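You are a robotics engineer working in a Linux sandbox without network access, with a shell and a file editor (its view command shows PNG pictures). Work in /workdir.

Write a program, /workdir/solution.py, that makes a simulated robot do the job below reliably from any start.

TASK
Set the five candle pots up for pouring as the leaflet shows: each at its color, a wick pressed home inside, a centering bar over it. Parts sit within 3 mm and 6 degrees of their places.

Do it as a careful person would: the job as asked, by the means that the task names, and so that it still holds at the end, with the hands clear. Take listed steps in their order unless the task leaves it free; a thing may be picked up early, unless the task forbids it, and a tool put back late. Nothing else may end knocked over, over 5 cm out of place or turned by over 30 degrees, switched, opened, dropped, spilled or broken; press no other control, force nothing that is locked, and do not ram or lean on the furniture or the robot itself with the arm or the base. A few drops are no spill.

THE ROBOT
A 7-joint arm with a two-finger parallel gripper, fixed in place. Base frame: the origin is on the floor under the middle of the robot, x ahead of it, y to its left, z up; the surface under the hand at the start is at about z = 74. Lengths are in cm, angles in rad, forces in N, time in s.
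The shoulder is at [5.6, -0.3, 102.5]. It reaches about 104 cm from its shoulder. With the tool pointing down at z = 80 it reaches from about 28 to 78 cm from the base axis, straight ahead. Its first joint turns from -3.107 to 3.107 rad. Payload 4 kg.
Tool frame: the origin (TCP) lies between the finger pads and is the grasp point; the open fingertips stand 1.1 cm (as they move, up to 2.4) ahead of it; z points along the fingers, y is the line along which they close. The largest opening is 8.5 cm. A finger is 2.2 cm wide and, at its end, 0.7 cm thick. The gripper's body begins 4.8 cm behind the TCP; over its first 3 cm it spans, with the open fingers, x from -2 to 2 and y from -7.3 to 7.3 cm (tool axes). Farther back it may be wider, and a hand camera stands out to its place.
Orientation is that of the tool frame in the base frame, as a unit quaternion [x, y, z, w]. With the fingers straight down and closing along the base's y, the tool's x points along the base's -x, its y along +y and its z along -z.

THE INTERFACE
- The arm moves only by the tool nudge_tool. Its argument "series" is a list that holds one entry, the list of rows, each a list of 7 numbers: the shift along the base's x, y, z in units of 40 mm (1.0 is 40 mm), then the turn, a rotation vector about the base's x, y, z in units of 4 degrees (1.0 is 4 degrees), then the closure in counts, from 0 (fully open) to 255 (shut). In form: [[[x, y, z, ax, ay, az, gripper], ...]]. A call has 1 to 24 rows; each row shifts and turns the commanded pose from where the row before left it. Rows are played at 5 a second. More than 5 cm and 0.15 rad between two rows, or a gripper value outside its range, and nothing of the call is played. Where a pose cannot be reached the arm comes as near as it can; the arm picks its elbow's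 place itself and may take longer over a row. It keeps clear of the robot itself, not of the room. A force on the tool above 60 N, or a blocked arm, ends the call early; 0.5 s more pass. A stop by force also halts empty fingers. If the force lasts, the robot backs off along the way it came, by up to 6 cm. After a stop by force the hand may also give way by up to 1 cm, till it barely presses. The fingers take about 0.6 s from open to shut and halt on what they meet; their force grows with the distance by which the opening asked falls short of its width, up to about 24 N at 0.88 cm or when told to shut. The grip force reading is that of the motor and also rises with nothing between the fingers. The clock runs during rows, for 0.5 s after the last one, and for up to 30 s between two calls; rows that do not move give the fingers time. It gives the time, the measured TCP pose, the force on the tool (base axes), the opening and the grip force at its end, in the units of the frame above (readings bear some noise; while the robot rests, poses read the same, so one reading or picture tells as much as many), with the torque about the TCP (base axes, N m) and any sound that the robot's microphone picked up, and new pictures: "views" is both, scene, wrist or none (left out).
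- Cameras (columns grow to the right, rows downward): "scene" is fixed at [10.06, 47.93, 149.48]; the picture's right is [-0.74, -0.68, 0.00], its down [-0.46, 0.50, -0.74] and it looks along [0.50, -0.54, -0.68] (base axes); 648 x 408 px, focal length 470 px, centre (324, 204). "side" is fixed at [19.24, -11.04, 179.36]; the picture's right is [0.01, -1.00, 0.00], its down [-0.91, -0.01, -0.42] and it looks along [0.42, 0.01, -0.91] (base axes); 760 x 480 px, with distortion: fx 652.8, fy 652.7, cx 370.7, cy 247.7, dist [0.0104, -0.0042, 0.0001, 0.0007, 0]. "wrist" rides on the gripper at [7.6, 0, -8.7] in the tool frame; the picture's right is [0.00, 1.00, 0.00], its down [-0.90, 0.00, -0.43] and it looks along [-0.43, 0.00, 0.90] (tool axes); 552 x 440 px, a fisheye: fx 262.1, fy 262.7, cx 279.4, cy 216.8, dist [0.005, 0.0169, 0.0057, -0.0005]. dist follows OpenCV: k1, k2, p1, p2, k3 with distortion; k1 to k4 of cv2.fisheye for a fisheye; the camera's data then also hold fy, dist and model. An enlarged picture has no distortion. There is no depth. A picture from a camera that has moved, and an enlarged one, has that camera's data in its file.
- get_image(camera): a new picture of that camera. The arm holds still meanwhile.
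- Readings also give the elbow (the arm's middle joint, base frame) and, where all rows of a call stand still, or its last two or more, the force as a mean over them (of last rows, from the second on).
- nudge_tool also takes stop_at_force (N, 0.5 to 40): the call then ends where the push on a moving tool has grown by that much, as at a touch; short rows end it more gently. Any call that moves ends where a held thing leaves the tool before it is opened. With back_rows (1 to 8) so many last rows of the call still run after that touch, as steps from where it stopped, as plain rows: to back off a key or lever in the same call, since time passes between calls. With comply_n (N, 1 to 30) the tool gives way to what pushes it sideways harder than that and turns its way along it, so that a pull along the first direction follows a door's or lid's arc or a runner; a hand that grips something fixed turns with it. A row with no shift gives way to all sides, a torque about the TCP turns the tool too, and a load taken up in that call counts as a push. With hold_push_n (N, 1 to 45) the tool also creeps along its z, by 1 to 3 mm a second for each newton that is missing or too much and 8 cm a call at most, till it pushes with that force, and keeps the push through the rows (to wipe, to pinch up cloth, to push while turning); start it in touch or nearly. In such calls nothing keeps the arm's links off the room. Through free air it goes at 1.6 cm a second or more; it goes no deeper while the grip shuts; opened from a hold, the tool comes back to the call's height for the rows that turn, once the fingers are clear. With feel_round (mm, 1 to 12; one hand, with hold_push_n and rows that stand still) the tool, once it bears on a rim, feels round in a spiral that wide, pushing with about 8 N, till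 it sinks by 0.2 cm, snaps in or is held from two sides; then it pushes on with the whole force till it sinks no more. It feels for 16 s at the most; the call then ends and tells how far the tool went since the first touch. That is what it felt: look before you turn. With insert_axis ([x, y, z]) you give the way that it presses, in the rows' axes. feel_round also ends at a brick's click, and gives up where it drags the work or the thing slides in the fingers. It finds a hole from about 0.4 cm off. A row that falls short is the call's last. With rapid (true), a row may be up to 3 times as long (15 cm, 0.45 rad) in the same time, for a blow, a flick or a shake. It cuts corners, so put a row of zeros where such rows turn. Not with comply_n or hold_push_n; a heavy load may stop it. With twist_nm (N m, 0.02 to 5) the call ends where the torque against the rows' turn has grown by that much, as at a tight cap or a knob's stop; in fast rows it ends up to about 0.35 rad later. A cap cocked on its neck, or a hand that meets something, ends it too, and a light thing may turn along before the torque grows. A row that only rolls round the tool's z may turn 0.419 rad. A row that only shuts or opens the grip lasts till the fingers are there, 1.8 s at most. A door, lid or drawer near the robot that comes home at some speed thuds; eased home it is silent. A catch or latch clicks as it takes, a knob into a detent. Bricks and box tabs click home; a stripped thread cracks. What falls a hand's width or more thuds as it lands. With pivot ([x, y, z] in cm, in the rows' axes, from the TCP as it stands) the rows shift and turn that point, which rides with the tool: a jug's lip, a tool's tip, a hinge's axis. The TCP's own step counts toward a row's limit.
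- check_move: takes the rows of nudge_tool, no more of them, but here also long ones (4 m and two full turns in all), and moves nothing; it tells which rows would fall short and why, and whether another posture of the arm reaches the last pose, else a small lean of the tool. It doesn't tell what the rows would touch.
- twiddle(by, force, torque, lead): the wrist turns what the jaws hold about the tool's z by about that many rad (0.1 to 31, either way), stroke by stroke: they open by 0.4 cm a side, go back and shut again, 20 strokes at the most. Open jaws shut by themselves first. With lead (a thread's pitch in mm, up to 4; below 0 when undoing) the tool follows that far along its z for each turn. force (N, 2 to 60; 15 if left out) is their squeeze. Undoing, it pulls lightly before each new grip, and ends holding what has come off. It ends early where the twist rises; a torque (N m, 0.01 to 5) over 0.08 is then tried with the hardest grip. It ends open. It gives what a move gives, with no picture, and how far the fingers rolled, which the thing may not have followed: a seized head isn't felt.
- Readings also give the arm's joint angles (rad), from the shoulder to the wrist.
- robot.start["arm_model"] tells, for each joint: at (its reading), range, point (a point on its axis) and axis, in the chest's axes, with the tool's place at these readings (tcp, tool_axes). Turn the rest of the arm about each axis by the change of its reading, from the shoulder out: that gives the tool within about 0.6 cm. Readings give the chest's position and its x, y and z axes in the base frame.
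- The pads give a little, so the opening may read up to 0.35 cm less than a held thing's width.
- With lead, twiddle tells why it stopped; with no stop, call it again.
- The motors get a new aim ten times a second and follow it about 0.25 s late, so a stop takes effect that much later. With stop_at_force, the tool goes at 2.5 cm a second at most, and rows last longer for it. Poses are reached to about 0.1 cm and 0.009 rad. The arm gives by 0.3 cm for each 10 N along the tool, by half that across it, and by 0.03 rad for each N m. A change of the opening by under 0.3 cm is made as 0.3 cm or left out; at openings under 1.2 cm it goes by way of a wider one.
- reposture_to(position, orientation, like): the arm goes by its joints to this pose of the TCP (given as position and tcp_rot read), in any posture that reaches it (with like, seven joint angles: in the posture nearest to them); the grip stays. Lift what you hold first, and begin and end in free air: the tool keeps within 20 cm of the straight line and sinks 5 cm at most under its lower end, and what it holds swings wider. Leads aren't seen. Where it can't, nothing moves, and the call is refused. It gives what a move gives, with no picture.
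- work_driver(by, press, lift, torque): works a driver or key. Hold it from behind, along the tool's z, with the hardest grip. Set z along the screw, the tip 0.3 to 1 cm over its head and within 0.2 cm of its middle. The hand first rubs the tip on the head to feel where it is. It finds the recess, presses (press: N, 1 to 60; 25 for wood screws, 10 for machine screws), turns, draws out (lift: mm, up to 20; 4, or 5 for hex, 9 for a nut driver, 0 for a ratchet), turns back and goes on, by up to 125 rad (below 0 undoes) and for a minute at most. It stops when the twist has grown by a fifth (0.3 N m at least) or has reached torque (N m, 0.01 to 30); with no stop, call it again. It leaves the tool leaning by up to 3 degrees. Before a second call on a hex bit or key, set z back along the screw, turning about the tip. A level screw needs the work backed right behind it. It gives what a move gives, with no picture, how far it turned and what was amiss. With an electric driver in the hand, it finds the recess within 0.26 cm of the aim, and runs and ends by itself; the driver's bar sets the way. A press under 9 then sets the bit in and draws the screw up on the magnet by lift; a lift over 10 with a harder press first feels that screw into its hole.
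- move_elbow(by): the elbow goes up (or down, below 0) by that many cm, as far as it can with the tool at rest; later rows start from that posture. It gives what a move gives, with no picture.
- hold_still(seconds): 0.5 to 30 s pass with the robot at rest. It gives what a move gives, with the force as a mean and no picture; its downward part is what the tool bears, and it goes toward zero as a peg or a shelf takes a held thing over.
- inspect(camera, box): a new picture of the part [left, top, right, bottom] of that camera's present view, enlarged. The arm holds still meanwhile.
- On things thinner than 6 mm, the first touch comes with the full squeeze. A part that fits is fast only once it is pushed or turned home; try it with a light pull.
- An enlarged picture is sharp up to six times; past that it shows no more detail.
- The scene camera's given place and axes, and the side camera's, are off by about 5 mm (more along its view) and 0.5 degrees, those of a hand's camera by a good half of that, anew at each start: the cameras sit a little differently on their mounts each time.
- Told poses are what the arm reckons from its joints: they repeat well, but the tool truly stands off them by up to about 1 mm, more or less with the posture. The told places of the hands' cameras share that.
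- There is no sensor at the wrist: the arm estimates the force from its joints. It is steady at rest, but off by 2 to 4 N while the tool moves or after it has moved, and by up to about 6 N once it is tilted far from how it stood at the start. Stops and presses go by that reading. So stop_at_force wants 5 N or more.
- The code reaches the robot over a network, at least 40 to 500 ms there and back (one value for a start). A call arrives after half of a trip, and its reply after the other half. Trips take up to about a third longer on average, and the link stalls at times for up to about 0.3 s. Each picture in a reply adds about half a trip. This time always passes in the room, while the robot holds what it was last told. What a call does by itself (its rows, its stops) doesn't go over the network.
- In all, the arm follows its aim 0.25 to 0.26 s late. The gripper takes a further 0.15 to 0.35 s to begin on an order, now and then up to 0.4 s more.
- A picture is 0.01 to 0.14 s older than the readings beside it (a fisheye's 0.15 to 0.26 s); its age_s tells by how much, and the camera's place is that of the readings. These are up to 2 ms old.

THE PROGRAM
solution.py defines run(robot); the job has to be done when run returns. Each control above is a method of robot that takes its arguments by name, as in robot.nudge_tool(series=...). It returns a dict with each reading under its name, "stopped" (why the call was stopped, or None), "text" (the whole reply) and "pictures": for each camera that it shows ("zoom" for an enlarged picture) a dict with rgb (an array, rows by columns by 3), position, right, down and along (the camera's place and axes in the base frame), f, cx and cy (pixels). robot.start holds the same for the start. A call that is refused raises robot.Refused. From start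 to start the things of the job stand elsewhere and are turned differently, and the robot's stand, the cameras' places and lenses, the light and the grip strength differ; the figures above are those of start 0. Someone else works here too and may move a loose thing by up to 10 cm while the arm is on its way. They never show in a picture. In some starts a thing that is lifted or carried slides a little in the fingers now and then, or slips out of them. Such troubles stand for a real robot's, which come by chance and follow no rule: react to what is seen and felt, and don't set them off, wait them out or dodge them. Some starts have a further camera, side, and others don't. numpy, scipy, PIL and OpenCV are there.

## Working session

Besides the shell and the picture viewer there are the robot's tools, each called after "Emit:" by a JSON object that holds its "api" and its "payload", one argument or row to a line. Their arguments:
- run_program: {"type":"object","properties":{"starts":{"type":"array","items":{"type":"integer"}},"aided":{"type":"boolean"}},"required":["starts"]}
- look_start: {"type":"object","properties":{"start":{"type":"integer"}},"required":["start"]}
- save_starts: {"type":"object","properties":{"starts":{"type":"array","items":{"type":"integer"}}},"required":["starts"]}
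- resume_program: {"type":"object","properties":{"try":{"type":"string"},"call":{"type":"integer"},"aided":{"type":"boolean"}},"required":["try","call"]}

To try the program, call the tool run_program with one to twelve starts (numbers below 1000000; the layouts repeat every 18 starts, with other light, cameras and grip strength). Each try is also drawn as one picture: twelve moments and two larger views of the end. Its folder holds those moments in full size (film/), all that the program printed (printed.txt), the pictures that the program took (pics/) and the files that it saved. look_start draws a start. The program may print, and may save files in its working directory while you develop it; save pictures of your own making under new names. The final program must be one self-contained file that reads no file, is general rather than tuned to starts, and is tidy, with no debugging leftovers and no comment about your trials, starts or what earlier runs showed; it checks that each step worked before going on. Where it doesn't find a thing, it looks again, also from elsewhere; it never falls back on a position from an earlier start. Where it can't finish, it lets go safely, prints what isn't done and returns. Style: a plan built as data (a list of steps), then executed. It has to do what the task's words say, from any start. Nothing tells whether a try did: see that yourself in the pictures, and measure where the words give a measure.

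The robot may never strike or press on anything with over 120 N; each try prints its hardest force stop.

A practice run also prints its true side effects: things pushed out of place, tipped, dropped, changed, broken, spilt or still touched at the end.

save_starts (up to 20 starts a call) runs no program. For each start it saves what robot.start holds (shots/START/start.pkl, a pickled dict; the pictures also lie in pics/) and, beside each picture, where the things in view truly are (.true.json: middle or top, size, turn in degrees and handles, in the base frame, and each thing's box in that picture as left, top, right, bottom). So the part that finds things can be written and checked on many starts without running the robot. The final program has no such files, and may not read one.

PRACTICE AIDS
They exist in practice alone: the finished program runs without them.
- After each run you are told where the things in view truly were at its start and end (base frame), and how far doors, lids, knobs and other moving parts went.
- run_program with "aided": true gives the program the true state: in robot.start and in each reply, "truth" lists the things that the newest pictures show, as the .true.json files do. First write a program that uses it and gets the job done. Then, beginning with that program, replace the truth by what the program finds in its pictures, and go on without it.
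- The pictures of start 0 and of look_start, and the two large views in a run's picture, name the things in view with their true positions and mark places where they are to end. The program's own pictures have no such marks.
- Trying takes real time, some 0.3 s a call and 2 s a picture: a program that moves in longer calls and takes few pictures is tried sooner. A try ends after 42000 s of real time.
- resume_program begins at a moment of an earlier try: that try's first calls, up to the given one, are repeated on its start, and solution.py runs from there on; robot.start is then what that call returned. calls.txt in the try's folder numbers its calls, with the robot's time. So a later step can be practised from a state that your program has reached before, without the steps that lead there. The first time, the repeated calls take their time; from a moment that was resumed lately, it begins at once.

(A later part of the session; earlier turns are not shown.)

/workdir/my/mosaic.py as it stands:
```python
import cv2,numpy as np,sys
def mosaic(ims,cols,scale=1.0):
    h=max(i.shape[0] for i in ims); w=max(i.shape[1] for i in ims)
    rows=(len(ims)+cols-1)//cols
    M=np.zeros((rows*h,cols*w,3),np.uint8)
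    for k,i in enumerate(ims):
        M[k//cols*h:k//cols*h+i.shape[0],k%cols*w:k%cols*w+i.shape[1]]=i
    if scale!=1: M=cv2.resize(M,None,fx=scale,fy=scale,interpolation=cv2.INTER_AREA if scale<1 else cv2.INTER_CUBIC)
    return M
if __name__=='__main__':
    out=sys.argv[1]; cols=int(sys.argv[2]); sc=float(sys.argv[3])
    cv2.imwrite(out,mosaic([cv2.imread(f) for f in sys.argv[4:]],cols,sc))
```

```bash
cd /workdir
python3 - <<'E'
import sys,glob,pickle,cv2,numpy as np
sys.path.insert(0,'my')
from mosaic import mosaic
ims=[]
for s,k in zip(range(18,36),[2,5,3,4,1,0]*3):
    L=pickle.load(open(glob.glob(f'runs/00[89]_start{s}')[0]+'/log.pkl','rb'))
    im=cv2.cvtColor(L[k]['pic']['rgb'],cv2.COLOR_RGB2BGR)[:270,60:500].copy(); cv2.putText(im,str(s),(5,22),0,0.7,(0,0,255),2); ims.append(im)
cv2.imwrite('my/a.png',mosaic(ims,4,1))
E
```

```text
(no output)
```

View /workdir/my/a.png

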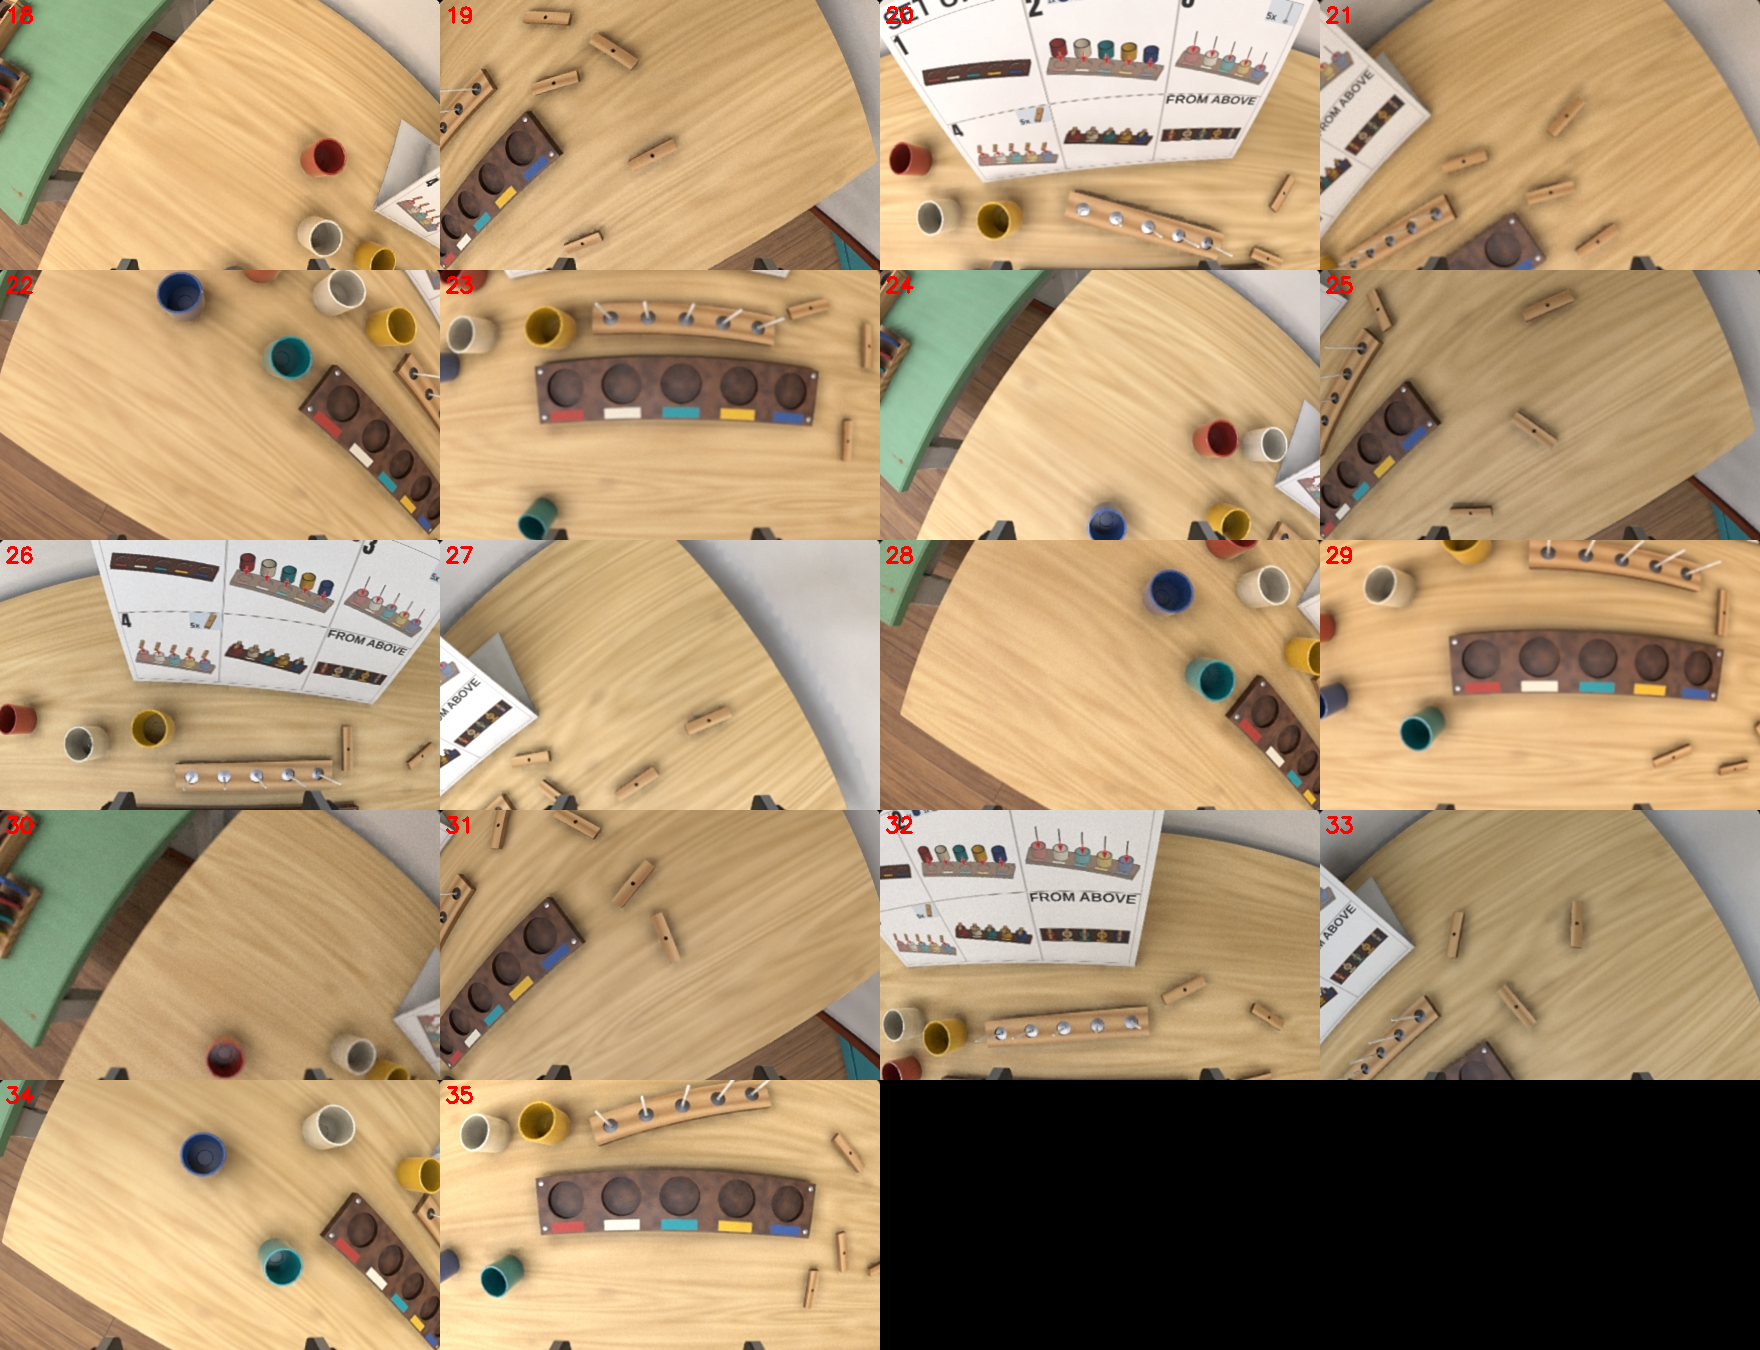

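```bash
cd /workdir && mkdir -p src && cat > src/p1_base.py <<'E'
"""Sets five candle pots up for pouring: pots into the board, wicks into the pots, bars over the wicks.

Everything is found with the wrist camera, whose mount is first calibrated on the board's labels.
Lengths are in cm, angles in rad, forces in N; heights of things are above the table.
"""
from collections import namedtuple
from dataclasses import dataclass

import cv2
import numpy as np
from scipy import ndimage
from scipy.optimize import least_squares
from scipy.spatial.transform import Rotation

# ---------------------------------------------------------------- the things

TABLE_Z = 74.0
BOARD_TOP, BOARD_HALF_LENGTH, BOARD_FRONT, BOARD_BACK = 2.05, 21.5, -5.1, 3.9
SOCKET_PITCH, SOCKET_FLOOR = 8.4, 0.8
LABEL_AHEAD, LABEL_LENGTH, LABEL_WIDTH = 4.14, 5.2, 1.5
POT_RADIUS, POT_BORE, POT_HEIGHT, POT_FLOOR = 2.8, 2.5, 6.2, 0.5
WICK_LENGTH, WICK_RADIUS, TAB_RADIUS, TAB_TOP = 9.5, 0.16, 1.0, 0.15
STAND_FLOOR, STAND_TOP = 0.8, 1.6
BAR_LENGTH, BAR_WIDTH, BAR_HEIGHT, BAR_LUG, BAR_HOLE = 7.6, 1.8, 1.4, 0.3, 0.32
LEAFLET_LEAN, LEAFLET_HEIGHT = 0.5, 31.0
HUES = {"red": 2.0, "yellow": 43.0, "teal": 183.0, "blue": 222.0}

UP = np.array([0.0, 0.0, 1.0])


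# ---------------------------------------------------------------- geometry

def turn(vector):
    return Rotation.from_rotvec(vector).as_matrix()


def heading(angle):
    return np.array([np.cos(angle), np.sin(angle), 0.0])


def bearing(vector):
    return float(np.arctan2(vector[1], vector[0]))


def wrap(angle, period=2 * np.pi):
    return (angle + period / 2) % period - period / 2


def unit(vector):
    return vector / np.maximum(np.linalg.norm(vector, axis=-1, keepdims=True), 1e-9)


def at_height(point, z):
    return np.array([point[0], point[1], z], float)


def apart(a, b):
    """The level distance of two points."""
    return float(np.hypot(a[0] - b[0], a[1] - b[1]))


# ---------------------------------------------------------------- pictures

class View:
    """A wrist picture and its camera; `mount` is the camera's shift and turn from its told place."""

    def __init__(self, picture, mount):
        self.picture = picture
        self.rgb = np.asarray(picture["rgb"], np.float32)
        self.fisheye = picture.get("model") == "fisheye"
        u, _, vt = np.linalg.svd(np.stack([picture["right"], picture["down"], picture["along"]], 1))
        self.told_axes, self.told_origin = u @ vt, np.asarray(picture["position"], float)
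        self.remount(mount)

    def remount(self, mount):
        self.origin = self.told_origin + self.told_axes @ mount[:3]
        self.axes = self.told_axes @ turn(mount[3:])
        return self

    def project(self, points):
        local = (np.asarray(points, float) - self.origin) @ self.axes
        return pixels(self.picture, local)

    def sample(self, uv):
        uv = (uv - 0.5).astype(np.float32)
        return cv2.remap(self.rgb, uv[..., 0], uv[..., 1], cv2.INTER_LINEAR, borderMode=cv2.BORDER_REPLICATE)

    def colours(self, points):
        return self.sample(self.project(np.reshape(points, (1, -1, 3)))).reshape(np.shape(points))

    def inside(self, uv, margin=2):
        rows, columns = self.rgb.shape[:2]
        u, v = uv[..., 0], uv[..., 1]
        return (u > margin) & (u < columns - margin) & (v > margin) & (v < rows - margin)

    def clear(self, points):
        """Which points are in the picture, beyond the open fingers and not seen at too flat an angle."""
        rays = unit(points - self.origin)
        local = rays @ self.axes
        return (self.inside(self.project(points)) & (local[..., 2] > 0.45) & (rays[..., 2] < -0.55)
                & (local[..., 1] < 0.13 * local[..., 2]))

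    def plan(self, centre, z, half, step):
        """The level plane at height z as seen from above: its colours, their validity and their places."""
        ticks = np.arange(-half, half + step / 2, step)
        x, y = np.meshgrid(centre[0] + ticks, centre[1] + ticks, indexing="ij")
        points = np.stack([x, y, np.full_like(x, z)], -1)
        return self.sample(self.project(points)), self.clear(points), points


def pixels(lens, local):
    """Where points given in the camera's axes lie in its picture (pixel i spans i to i + 1)."""
    x, y, z = local[..., 0], local[..., 1], local[..., 2]
    if lens.get("model") != "fisheye":
        z = np.maximum(z, 1e-3)
        return np.stack([lens["cx"] + lens["f"] * x / z, lens["cy"] + lens["f"] * y / z], -1)
    radius = np.hypot(x, y) + 1e-9
    angle = np.arctan2(radius, z)
    scale = angle * np.polyval([*lens["dist"][::-1], 1.0], angle ** 2) / radius
    return np.stack([lens["cx"] + lens["f"] * x * scale, lens["cy"] + lens["fy"] * y * scale], -1)


def lightness(rgb):
    return np.log(rgb.mean(-1) + 12.0)


def redness(rgb):
    return np.log((rgb[..., 0] + 12.0) / (rgb[..., 1] + 12.0))


def warmth(rgb):
    return np.log((rgb[..., 0] + rgb[..., 1] + 24.0) / (2 * rgb[..., 2] + 24.0))


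def hue_and_saturation(rgb):
    hsv = cv2.cvtColor(np.asarray(rgb, np.float32).reshape(1, -1, 3) / 255, cv2.COLOR_RGB2HSV)
    return hsv[0, :, 0].reshape(np.shape(rgb)[:-1]), hsv[0, :, 1].reshape(np.shape(rgb)[:-1])


def table_colour(rgb, valid):
    hue, saturation = hue_and_saturation(rgb)
    wooden = valid & (hue > 22) & (hue < 55) & (saturation > 0.2) & (saturation < 0.7)
    return np.median(rgb[wooden if wooden.sum() > 50 else valid], axis=0)


def colour_name(rgb):
    """The pot colour that a colour is, or None."""
    hue, saturation = hue_and_saturation(np.asarray(rgb)[None])
    if saturation[0] < 0.33:
        return "cream"
    name = min(HUES, key=lambda n: abs(wrap(hue[0] - HUES[n], 360)))
    least = {"red": 0.5, "yellow": 0.6}.get(name, 0.0)
    return name if abs(wrap(hue[0] - HUES[name], 360)) < 20 and saturation[0] > least else None


def peaks(score, least, spacing):
    """The row and column of local maxima, best first."""
    tops = np.argwhere((score == ndimage.maximum_filter(score, size=2 * spacing + 1)) & (score > least))
    return sorted(map(tuple, tops), key=lambda index: -score[index])


def shifted(image, offset, step):
    """The plan image as read at each place plus a level offset."""
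    move = np.float32([[1, 0, offset[1] / step], [0, 1, offset[0] / step]])
    return cv2.warpAffine(image, move, image.shape[1::-1], flags=cv2.INTER_LINEAR | cv2.WARP_INVERSE_MAP,
                          borderMode=cv2.BORDER_REPLICATE)


def box_mean(image, yaw, along, across, step):
    """The mean of a plan image over a turned rectangle, given by two spans, round each place."""
    size = int(np.hypot(max(map(abs, along)), max(map(abs, across))) / step) + 1
    x, y = np.mgrid[-size:size + 1, -size:size + 1] * step
    a, b = x * np.cos(yaw) + y * np.sin(yaw), y * np.cos(yaw) - x * np.sin(yaw)
    kernel = (np.clip(np.minimum(a - along[0], along[1] - a) / step + 0.5, 0, 1)
              * np.clip(np.minimum(b - across[0], across[1] - b) / step + 0.5, 0, 1))
    return cv2.filter2D(image, -1, (kernel / kernel.sum()).astype(np.float32), borderType=cv2.BORDER_REPLICATE)


# ---------------------------------------------------------------- fitting outlines to pictures

# An outline is a set of points on edges, each with the edge's direction, the direction out of the
# shape, and the cue that tells how the picture changes on the way out.
Outline = namedtuple("Outline", "points tangents normals cues")
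ANY, LIGHTER, DARKER, WARMER = range(4)


def circle(centre, radius, cue, count=48, axes=np.eye(3), arc=(0.0, 2 * np.pi)):
    angles = arc[0] + (np.arange(count) + 0.5) * (arc[1] - arc[0]) / count
    out = np.outer(np.cos(angles), axes[:, 0]) + np.outer(np.sin(angles), axes[:, 1])
    return Outline(centre + radius * out, np.cross(axes[:, 2], out), out, np.full(count, cue))


def segment(start, end, out, cue, count):
    return Outline(np.linspace(start, end, count), np.tile(unit(end - start), (count, 1)),
                   np.tile(out, (count, 1)), np.full(count, cue))


def joined(outlines):
    return Outline(*(np.concatenate(parts) for parts in zip(*outlines)))


Edges = namedtuple("Edges", "uv normals scale seen found")


def find_edges(view, outline, reach):
    """For each point of an outline, the strongest fitting edge of the picture within reach across it."""
    uv = view.project(outline.points)
    along = unit(view.project(outline.points + 0.01 * outline.tangents) - uv)
    across = along[:, ::-1] * [1, -1]
    outward = ((view.project(outline.points + 0.01 * outline.normals) - uv) * across).sum(1)
    across *= np.where(outward < 0, -1.0, 1.0)[:, None]
    scale = view.picture["f"] / np.linalg.norm(outline.points - view.origin, axis=1)
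    span = max(2.0, np.median(scale) * reach)
    offsets = np.arange(-span - 4, span + 4.01, 0.5)
    line = uv[:, None] + across[:, None] * offsets[None, :, None]
    profile = np.mean([view.sample(line + along[:, None] * k) for k in (-2, -1, 0, 1, 2)], axis=0)

    def slope(values):
        return 2 * ndimage.gaussian_filter1d(values, 2.2, axis=1, order=1)

    light = slope(np.sqrt(profile.mean(-1))) / 6
    responses = np.stack([np.linalg.norm(slope(np.sqrt(profile)), axis=-1) / 10
                          + np.abs(slope(redness(profile))), light, -light, slope(warmth(profile))])
    response = responses[outline.cues, np.arange(len(uv))]
    weighted = response * (np.abs(offsets) <= span) * (1 - 0.4 * (offsets / span) ** 2)
    best = np.clip(weighted.argmax(1), 1, len(offsets) - 2)
    before, top, after = (response[np.arange(len(uv)), best + k] for k in (-1, 0, 1))
    offset = offsets[best] + 0.25 * np.clip((after - before) / (2 * top - before - after + 1e-9), -2, 2)
    seen = view.inside(uv, 5)
    found = seen & (top > 0.012) & (top >= 0.98 * np.maximum(before, after))
    return Edges(uv + across * offset[:, None], across, scale, seen, found)


def misfit(view, outline, edges):
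    """How far each point of an outline lies from its edge, in cm."""
    return ((view.project(outline.points) - edges.uv) * edges.normals).sum(1) / edges.scale


def fit_outline(view, shape, guess, spread, reaches):
    """Fits the numbers of shape(numbers) to a picture; also gives, per point, whether an edge bears it out."""
    guess, spread = np.asarray(guess, float), np.asarray(spread, float)
    numbers = guess
    for reach in reaches:
        edges = find_edges(view, shape(numbers), reach)
        noise = max(reach / 5, 0.5 / np.median(edges.scale))

        def residuals(trial):
            off = misfit(view, shape(trial), edges)[edges.found] / noise
            return np.concatenate([np.sign(off) * np.sqrt(np.log1p(off ** 2)), (trial - guess) / spread])

        numbers = least_squares(residuals, numbers, x_scale=spread, max_nfev=25).x
    close = np.abs(misfit(view, shape(numbers), edges)) < np.maximum(0.025, 1.0 / edges.scale)
    return numbers, edges.found & close
E
cat > my/data.py <<'E'
import sys,glob,pickle,cv2,json,numpy as np
sys.path.insert(0,'/workdir/my')
from mosaic import mosaic
def load_src(parts=None):
    ns={'__name__':'sol'}
    import types
    m=types.ModuleType('sol'); sys.modules['sol']=m
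    for f in sorted(glob.glob('/workdir/src/p*.py')):
        exec(compile(open(f).read(),f,'exec'),m.__dict__)
    return m
def survey(s): return pickle.load(open(glob.glob(f'/workdir/runs/00[89]_start{s}')[0]+'/log.pkl','rb'))
def layout(s):
    T={}
    for c in ('scene','side','wrist'):
        for t in json.load(open(f'/workdir/shots/{s%18}/pics/000_{c}.true.json'))['things']:
            T[(t['name'],tuple(t['centre']))]=t
    return list(T.values())
np.set_printoptions(precision=3,suppress=True,linewidth=170)
E
python3 - <<'E'
import sys; sys.path.insert(0,'my')
from data import *
S=load_src()
ims=[]
for s,k in [(19,5),(21,4),(32,3),(25,5)]:
    v=S.View(survey(s)[k]['pic'],np.zeros(6))
    rgb,ok,P=v.plan(v.origin,75.4,32,0.15)
    t=S.table_colour(rgb,ok); print(t)
    b=cv2.GaussianBlur(rgb,(0,0),1.2)
    for f,g in((S.redness,800),(S.warmth,250),(S.lightness,200)):
        ims.append(cv2.cvtColor((np.clip(128+g*(f(b)-f(t)),0,255)*ok).astype(np.uint8)[::-1,::-1],cv2.COLOR_GRAY2BGR))
cv2.imwrite('my/a.png',mosaic(ims,6,0.7))
E
```

```text
[209.641 170.246 119.   ]
[201.136 160.75  108.289]
[176.219 146.933 103.938]
[177.619 148.197 106.635]
```

View /workdir/my/a.png

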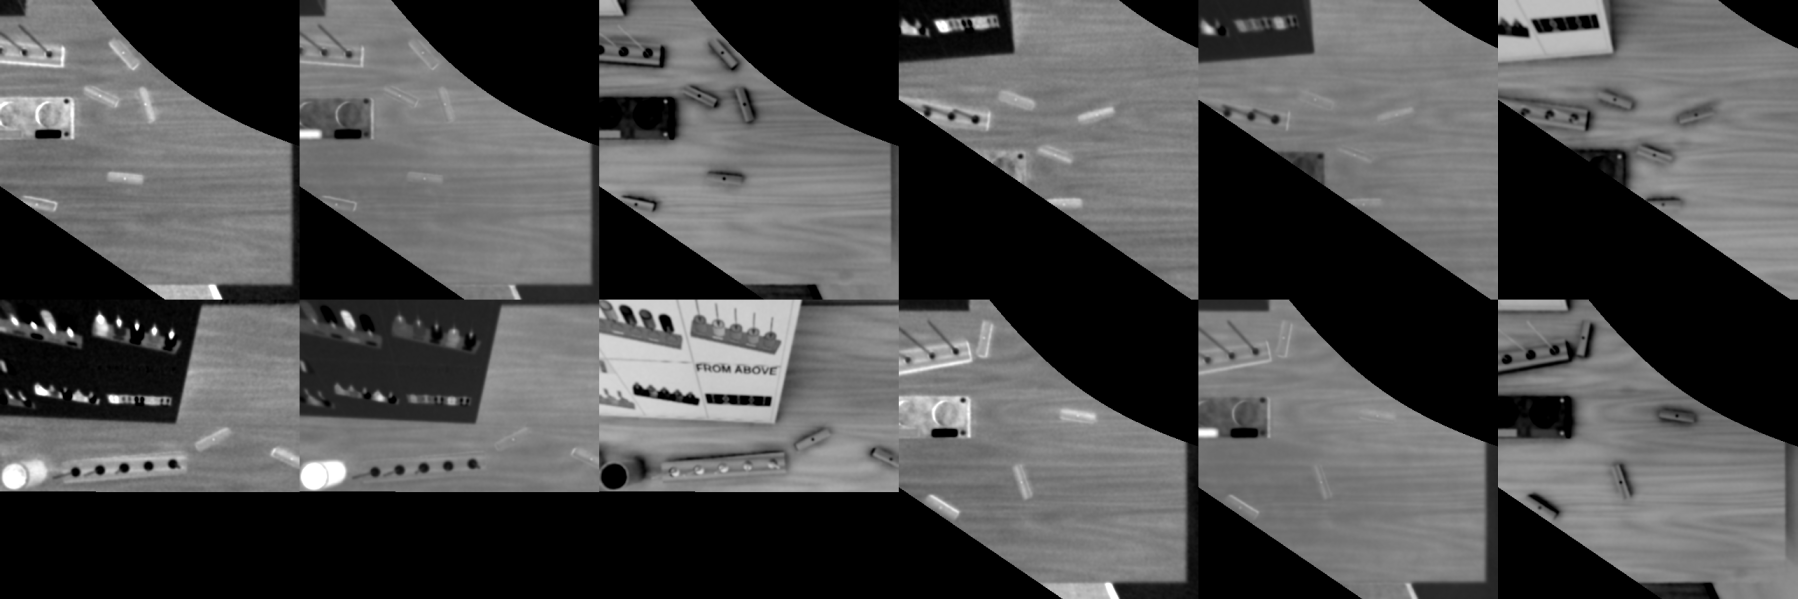

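```bash
cd /workdir && ls -la . my src runs && cat src/p1_base.py
```

```text
.:
total 40
drwxr-xr-x  8 agent agent 4096 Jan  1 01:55 .
drwxr-xr-x 22 root  root  4096 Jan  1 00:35 ..
drwxr-xr-x  2 agent agent 4096 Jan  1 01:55 my
drwxr-xr-x  2 agent agent 4096 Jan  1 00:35 pics
drwxr-xr-x 26 agent agent 4096 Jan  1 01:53 runs
drwxr-xr-x 20 agent agent 4096 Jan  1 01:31 shots
-rw-r--r--  1 agent agent 4295 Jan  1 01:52 solution.py
drwxr-xr-x  2 agent agent 4096 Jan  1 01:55 src
drwxr-xr-x  3 agent agent 4096 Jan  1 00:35 start0

my:
total 18460
drwxr-xr-x 2 agent agent    4096 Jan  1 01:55 .
drwxr-xr-x 8 agent agent    4096 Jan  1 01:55 ..
-rw-r--r-- 1 agent agent  703906 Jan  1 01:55 a.png
-rw-r--r-- 1 agent agent 4505816 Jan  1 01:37 b.png
-rw-r--r-- 1 agent agent    2048 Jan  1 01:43 ba0.py
-rw-r--r-- 1 agent agent    2435 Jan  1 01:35 base0.py
-rw-r--r-- 1 agent agent    3503 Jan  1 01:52 base1.py
-rw-r--r-- 1 agent agent     746 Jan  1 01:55 data.py
-rw-r--r-- 1 agent agent 3700648 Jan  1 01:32 m_scene_a.png
-rw-r--r-- 1 agent agent 3633850 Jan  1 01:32 m_scene_b.png
-rw-r--r-- 1 agent agent 3117694 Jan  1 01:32 m_side_a.png
-rw-r--r-- 1 agent agent 3186365 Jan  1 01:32 m_side_b.png
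-rw-r--r-- 1 agent agent     602 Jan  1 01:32 mosaic.py
-rw-r--r-- 1 agent agent     498 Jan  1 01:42 show.py
-rw-r--r-- 1 agent agent    2469 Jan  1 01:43 v0.py

runs:
total 104
drwxr-xr-x 26 agent agent 4096 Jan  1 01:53 .
drwxr-xr-x  8 agent agent 4096 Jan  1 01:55 ..
drwxr-xr-x  4 agent agent 4096 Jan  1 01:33 002_start0
drwxr-xr-x  4 agent agent 4096 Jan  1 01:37 003_start0
drwxr-xr-x  4 agent agent 4096 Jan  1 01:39 004_start0
drwxr-xr-x  4 agent agent 4096 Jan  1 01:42 005_start0
drwxr-xr-x  4 agent agent 4096 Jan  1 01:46 006_start0
drwxr-xr-x  4 agent agent 4096 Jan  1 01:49 007_start0
drwxr-xr-x  4 agent agent 4096 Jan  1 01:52 008_start18
drwxr-xr-x  4 agent agent 4096 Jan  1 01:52 008_start19
drwxr-xr-x  4 agent agent 4096 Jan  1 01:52 008_start20
drwxr-xr-x  4 agent agent 4096 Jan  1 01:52 008_start21
drwxr-xr-x  4 agent agent 4096 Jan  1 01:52 008_start22
drwxr-xr-x  4 agent agent 4096 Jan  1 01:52 008_start23
drwxr-xr-x  4 agent agent 4096 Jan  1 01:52 008_start24
drwxr-xr-x  4 agent agent 4096 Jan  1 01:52 008_start25
drwxr-xr-x  4 agent agent 4096 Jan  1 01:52 008_start26
drwxr-xr-x  4 agent agent 4096 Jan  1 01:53 009_start27
drwxr-xr-x  4 agent agent 4096 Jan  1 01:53 009_start28
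drwxr-xr-x  4 agent agent 4096 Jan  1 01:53 009_start29
drwxr-xr-x  4 agent agent 4096 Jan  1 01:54 009_start30
drwxr-xr-x  4 agent agent 4096 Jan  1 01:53 009_start31
drwxr-xr-x  4 agent agent 4096 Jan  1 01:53 009_start32
drwxr-xr-x  4 agent agent 4096 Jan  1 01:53 009_start33
drwxr-xr-x  4 agent agent 4096 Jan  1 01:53 009_start34
drwxr-xr-x  4 agent agent 4096 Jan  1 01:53 009_start35

src:
total 20
drwxr-xr-x 2 agent agent  4096 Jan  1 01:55 .
drwxr-xr-x 8 agent agent  4096 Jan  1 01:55 ..
-rw-r--r-- 1 agent agent 10859 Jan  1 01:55 p1_base.py
"""Sets five candle pots up for pouring: pots into the board, wicks into the pots, bars over the wicks.

Everything is found with the wrist camera, whose mount is first calibrated on the board's labels.
Lengths are in cm, angles in rad, forces in N; heights of things are above the table.
"""
from collections import namedtuple
from dataclasses import dataclass

import cv2
import numpy as np
from scipy import ndimage
from scipy.optimize import least_squares
from scipy.spatial.transform import Rotation

# ---------------------------------------------------------------- the things

TABLE_Z = 74.0
BOARD_TOP, BOARD_HALF_LENGTH, BOARD_FRONT, BOARD_BACK = 2.05, 21.5, -5.1, 3.9
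SOCKET_PITCH, SOCKET_FLOOR = 8.4, 0.8
LABEL_AHEAD, LABEL_LENGTH, LABEL_WIDTH = 4.14, 5.2, 1.5
POT_RADIUS, POT_BORE, POT_HEIGHT, POT_FLOOR = 2.8, 2.5, 6.2, 0.5
WICK_LENGTH, WICK_RADIUS, TAB_RADIUS, TAB_TOP = 9.5, 0.16, 1.0, 0.15
STAND_FLOOR, STAND_TOP = 0.8, 1.6
BAR_LENGTH, BAR_WIDTH, BAR_HEIGHT, BAR_LUG, BAR_HOLE = 7.6, 1.8, 1.4, 0.3, 0.32
LEAFLET_LEAN, LEAFLET_HEIGHT = 0.5, 31.0
HUES = {"red": 2.0, "yellow": 43.0, "teal": 183.0, "blue": 222.0}

UP = np.array([0.0, 0.0, 1.0])


# ---------------------------------------------------------------- geometry

def turn(vector):
    return Rotation.from_rotvec(vector).as_matrix()


def heading(angle):
    return np.array([np.cos(angle), np.sin(angle), 0.0])


def bearing(vector):
    return float(np.arctan2(vector[1], vector[0]))


def wrap(angle, period=2 * np.pi):
    return (angle + period / 2) % period - period / 2


def unit(vector):
    return vector / np.maximum(np.linalg.norm(vector, axis=-1, keepdims=True), 1e-9)


def at_height(point, z):
    return np.array([point[0], point[1], z], float)


def apart(a, b):
    """The level distance of two points."""
    return float(np.hypot(a[0] - b[0], a[1] - b[1]))


# ---------------------------------------------------------------- pictures

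class View:
    """A wrist picture and its camera; `mount` is the camera's shift and turn from its told place."""

    def __init__(self, picture, mount):
        self.picture = picture
        self.rgb = np.asarray(picture["rgb"], np.float32)
        self.fisheye = picture.get("model") == "fisheye"
        u, _, vt = np.linalg.svd(np.stack([picture["right"], picture["down"], picture["along"]], 1))
        self.told_axes, self.told_origin = u @ vt, np.asarray(picture["position"], float)
        self.remount(mount)

    def remount(self, mount):
        self.origin = self.told_origin + self.told_axes @ mount[:3]
        self.axes = self.told_axes @ turn(mount[3:])
        return self

    def project(self, points):
        local = (np.asarray(points, float) - self.origin) @ self.axes
        return pixels(self.picture, local)

    def sample(self, uv):
        uv = (uv - 0.5).astype(np.float32)
        return cv2.remap(self.rgb, uv[..., 0], uv[..., 1], cv2.INTER_LINEAR, borderMode=cv2.BORDER_REPLICATE)

    def colours(self, points):
        return self.sample(self.project(np.reshape(points, (1, -1, 3)))).reshape(np.shape(points))

    def inside(self, uv, margin=2):
        rows, columns = self.rgb.shape[:2]
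        u, v = uv[..., 0], uv[..., 1]
        return (u > margin) & (u < columns - margin) & (v > margin) & (v < rows - margin)

    def clear(self, points):
        """Which points are in the picture, beyond the open fingers and not seen at too flat an angle."""
        rays = unit(points - self.origin)
        local = rays @ self.axes
        return (self.inside(self.project(points)) & (local[..., 2] > 0.45) & (rays[..., 2] < -0.55)
                & (local[..., 1] < 0.13 * local[..., 2]))

    def plan(self, centre, z, half, step):
        """The level plane at height z as seen from above: its colours, their validity and their places."""
        ticks = np.arange(-half, half + step / 2, step)
        x, y = np.meshgrid(centre[0] + ticks, centre[1] + ticks, indexing="ij")
        points = np.stack([x, y, np.full_like(x, z)], -1)
        return self.sample(self.project(points)), self.clear(points), points


def pixels(lens, local):
    """Where points given in the camera's axes lie in its picture (pixel i spans i to i + 1)."""
    x, y, z = local[..., 0], local[..., 1], local[..., 2]
    if lens.get("model") != "fisheye":
        z = np.maximum(z, 1e-3)
        return np.stack([lens["cx"] + lens["f"] * x / z, lens["cy"] + lens["f"] * y / z], -1)
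    radius = np.hypot(x, y) + 1e-9
    angle = np.arctan2(radius, z)
    scale = angle * np.polyval([*lens["dist"][::-1], 1.0], angle ** 2) / radius
    return np.stack([lens["cx"] + lens["f"] * x * scale, lens["cy"] + lens["fy"] * y * scale], -1)


def lightness(rgb):
    return np.log(rgb.mean(-1) + 12.0)


def redness(rgb):
    return np.log((rgb[..., 0] + 12.0) / (rgb[..., 1] + 12.0))


def warmth(rgb):
    return np.log((rgb[..., 0] + rgb[..., 1] + 24.0) / (2 * rgb[..., 2] + 24.0))


def hue_and_saturation(rgb):
    hsv = cv2.cvtColor(np.asarray(rgb, np.float32).reshape(1, -1, 3) / 255, cv2.COLOR_RGB2HSV)
    return hsv[0, :, 0].reshape(np.shape(rgb)[:-1]), hsv[0, :, 1].reshape(np.shape(rgb)[:-1])


def table_colour(rgb, valid):
    hue, saturation = hue_and_saturation(rgb)
    wooden = valid & (hue > 22) & (hue < 55) & (saturation > 0.2) & (saturation < 0.7)
    return np.median(rgb[wooden if wooden.sum() > 50 else valid], axis=0)


def colour_name(rgb):
    """The pot colour that a colour is, or None."""
    hue, saturation = hue_and_saturation(np.asarray(rgb)[None])
    if saturation[0] < 0.33:
        return "cream"
    name = min(HUES, key=lambda n: abs(wrap(hue[0] - HUES[n], 360)))
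    least = {"red": 0.5, "yellow": 0.6}.get(name, 0.0)
    return name if abs(wrap(hue[0] - HUES[name], 360)) < 20 and saturation[0] > least else None


def peaks(score, least, spacing):
    """The row and column of local maxima, best first."""
    tops = np.argwhere((score == ndimage.maximum_filter(score, size=2 * spacing + 1)) & (score > least))
    return sorted(map(tuple, tops), key=lambda index: -score[index])


def shifted(image, offset, step):
    """The plan image as read at each place plus a level offset."""
    move = np.float32([[1, 0, offset[1] / step], [0, 1, offset[0] / step]])
    return cv2.warpAffine(image, move, image.shape[1::-1], flags=cv2.INTER_LINEAR | cv2.WARP_INVERSE_MAP,
                          borderMode=cv2.BORDER_REPLICATE)


def box_mean(image, yaw, along, across, step):
    """The mean of a plan image over a turned rectangle, given by two spans, round each place."""
    size = int(np.hypot(max(map(abs, along)), max(map(abs, across))) / step) + 1
    x, y = np.mgrid[-size:size + 1, -size:size + 1] * step
    a, b = x * np.cos(yaw) + y * np.sin(yaw), y * np.cos(yaw) - x * np.sin(yaw)
    kernel = (np.clip(np.minimum(a - along[0], along[1] - a) / step + 0.5, 0, 1)
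              * np.clip(np.minimum(b - across[0], across[1] - b) / step + 0.5, 0, 1))
    return cv2.filter2D(image, -1, (kernel / kernel.sum()).astype(np.float32), borderType=cv2.BORDER_REPLICATE)


# ---------------------------------------------------------------- fitting outlines to pictures

# An outline is a set of points on edges, each with the edge's direction, the direction out of the
# shape, and the cue that tells how the picture changes on the way out.
Outline = namedtuple("Outline", "points tangents normals cues")
ANY, LIGHTER, DARKER, WARMER = range(4)


def circle(centre, radius, cue, count=48, axes=np.eye(3), arc=(0.0, 2 * np.pi)):
    angles = arc[0] + (np.arange(count) + 0.5) * (arc[1] - arc[0]) / count
    out = np.outer(np.cos(angles), axes[:, 0]) + np.outer(np.sin(angles), axes[:, 1])
    return Outline(centre + radius * out, np.cross(axes[:, 2], out), out, np.full(count, cue))


def segment(start, end, out, cue, count):
    return Outline(np.linspace(start, end, count), np.tile(unit(end - start), (count, 1)),
                   np.tile(out, (count, 1)), np.full(count, cue))


def joined(outlines):
    return Outline(*(np.concatenate(parts) for parts in zip(*outlines)))


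Edges = namedtuple("Edges", "uv normals scale seen found")


def find_edges(view, outline, reach):
    """For each point of an outline, the strongest fitting edge of the picture within reach across it."""
    uv = view.project(outline.points)
    along = unit(view.project(outline.points + 0.01 * outline.tangents) - uv)
    across = along[:, ::-1] * [1, -1]
    outward = ((view.project(outline.points + 0.01 * outline.normals) - uv) * across).sum(1)
    across *= np.where(outward < 0, -1.0, 1.0)[:, None]
    scale = view.picture["f"] / np.linalg.norm(outline.points - view.origin, axis=1)
    span = max(2.0, np.median(scale) * reach)
    offsets = np.arange(-span - 4, span + 4.01, 0.5)
    line = uv[:, None] + across[:, None] * offsets[None, :, None]
    profile = np.mean([view.sample(line + along[:, None] * k) for k in (-2, -1, 0, 1, 2)], axis=0)

    def slope(values):
        return 2 * ndimage.gaussian_filter1d(values, 2.2, axis=1, order=1)

    light = slope(np.sqrt(profile.mean(-1))) / 6
    responses = np.stack([np.linalg.norm(slope(np.sqrt(profile)), axis=-1) / 10
                          + np.abs(slope(redness(profile))), light, -light, slope(warmth(profile))])
    response = responses[outline.cues, np.arange(len(uv))]
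    weighted = response * (np.abs(offsets) <= span) * (1 - 0.4 * (offsets / span) ** 2)
    best = np.clip(weighted.argmax(1), 1, len(offsets) - 2)
    before, top, after = (response[np.arange(len(uv)), best + k] for k in (-1, 0, 1))
    offset = offsets[best] + 0.25 * np.clip((after - before) / (2 * top - before - after + 1e-9), -2, 2)
    seen = view.inside(uv, 5)
    found = seen & (top > 0.012) & (top >= 0.98 * np.maximum(before, after))
    return Edges(uv + across * offset[:, None], across, scale, seen, found)


def misfit(view, outline, edges):
    """How far each point of an outline lies from its edge, in cm."""
    return ((view.project(outline.points) - edges.uv) * edges.normals).sum(1) / edges.scale


def fit_outline(view, shape, guess, spread, reaches):
    """Fits the numbers of shape(numbers) to a picture; also gives, per point, whether an edge bears it out."""
    guess, spread = np.asarray(guess, float), np.asarray(spread, float)
    numbers = guess
    for reach in reaches:
        edges = find_edges(view, shape(numbers), reach)
        noise = max(reach / 5, 0.5 / np.median(edges.scale))

        def residuals(trial):
            off = misfit(view, shape(trial), edges)[edges.found] / noise
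            return np.concatenate([np.sign(off) * np.sqrt(np.log1p(off ** 2)), (trial - guess) / spread])

        numbers = least_squares(residuals, numbers, x_scale=spread, max_nfev=25).x
    close = np.abs(misfit(view, shape(numbers), edges)) < np.maximum(0.025, 1.0 / edges.scale)
    return numbers, edges.found & close
```

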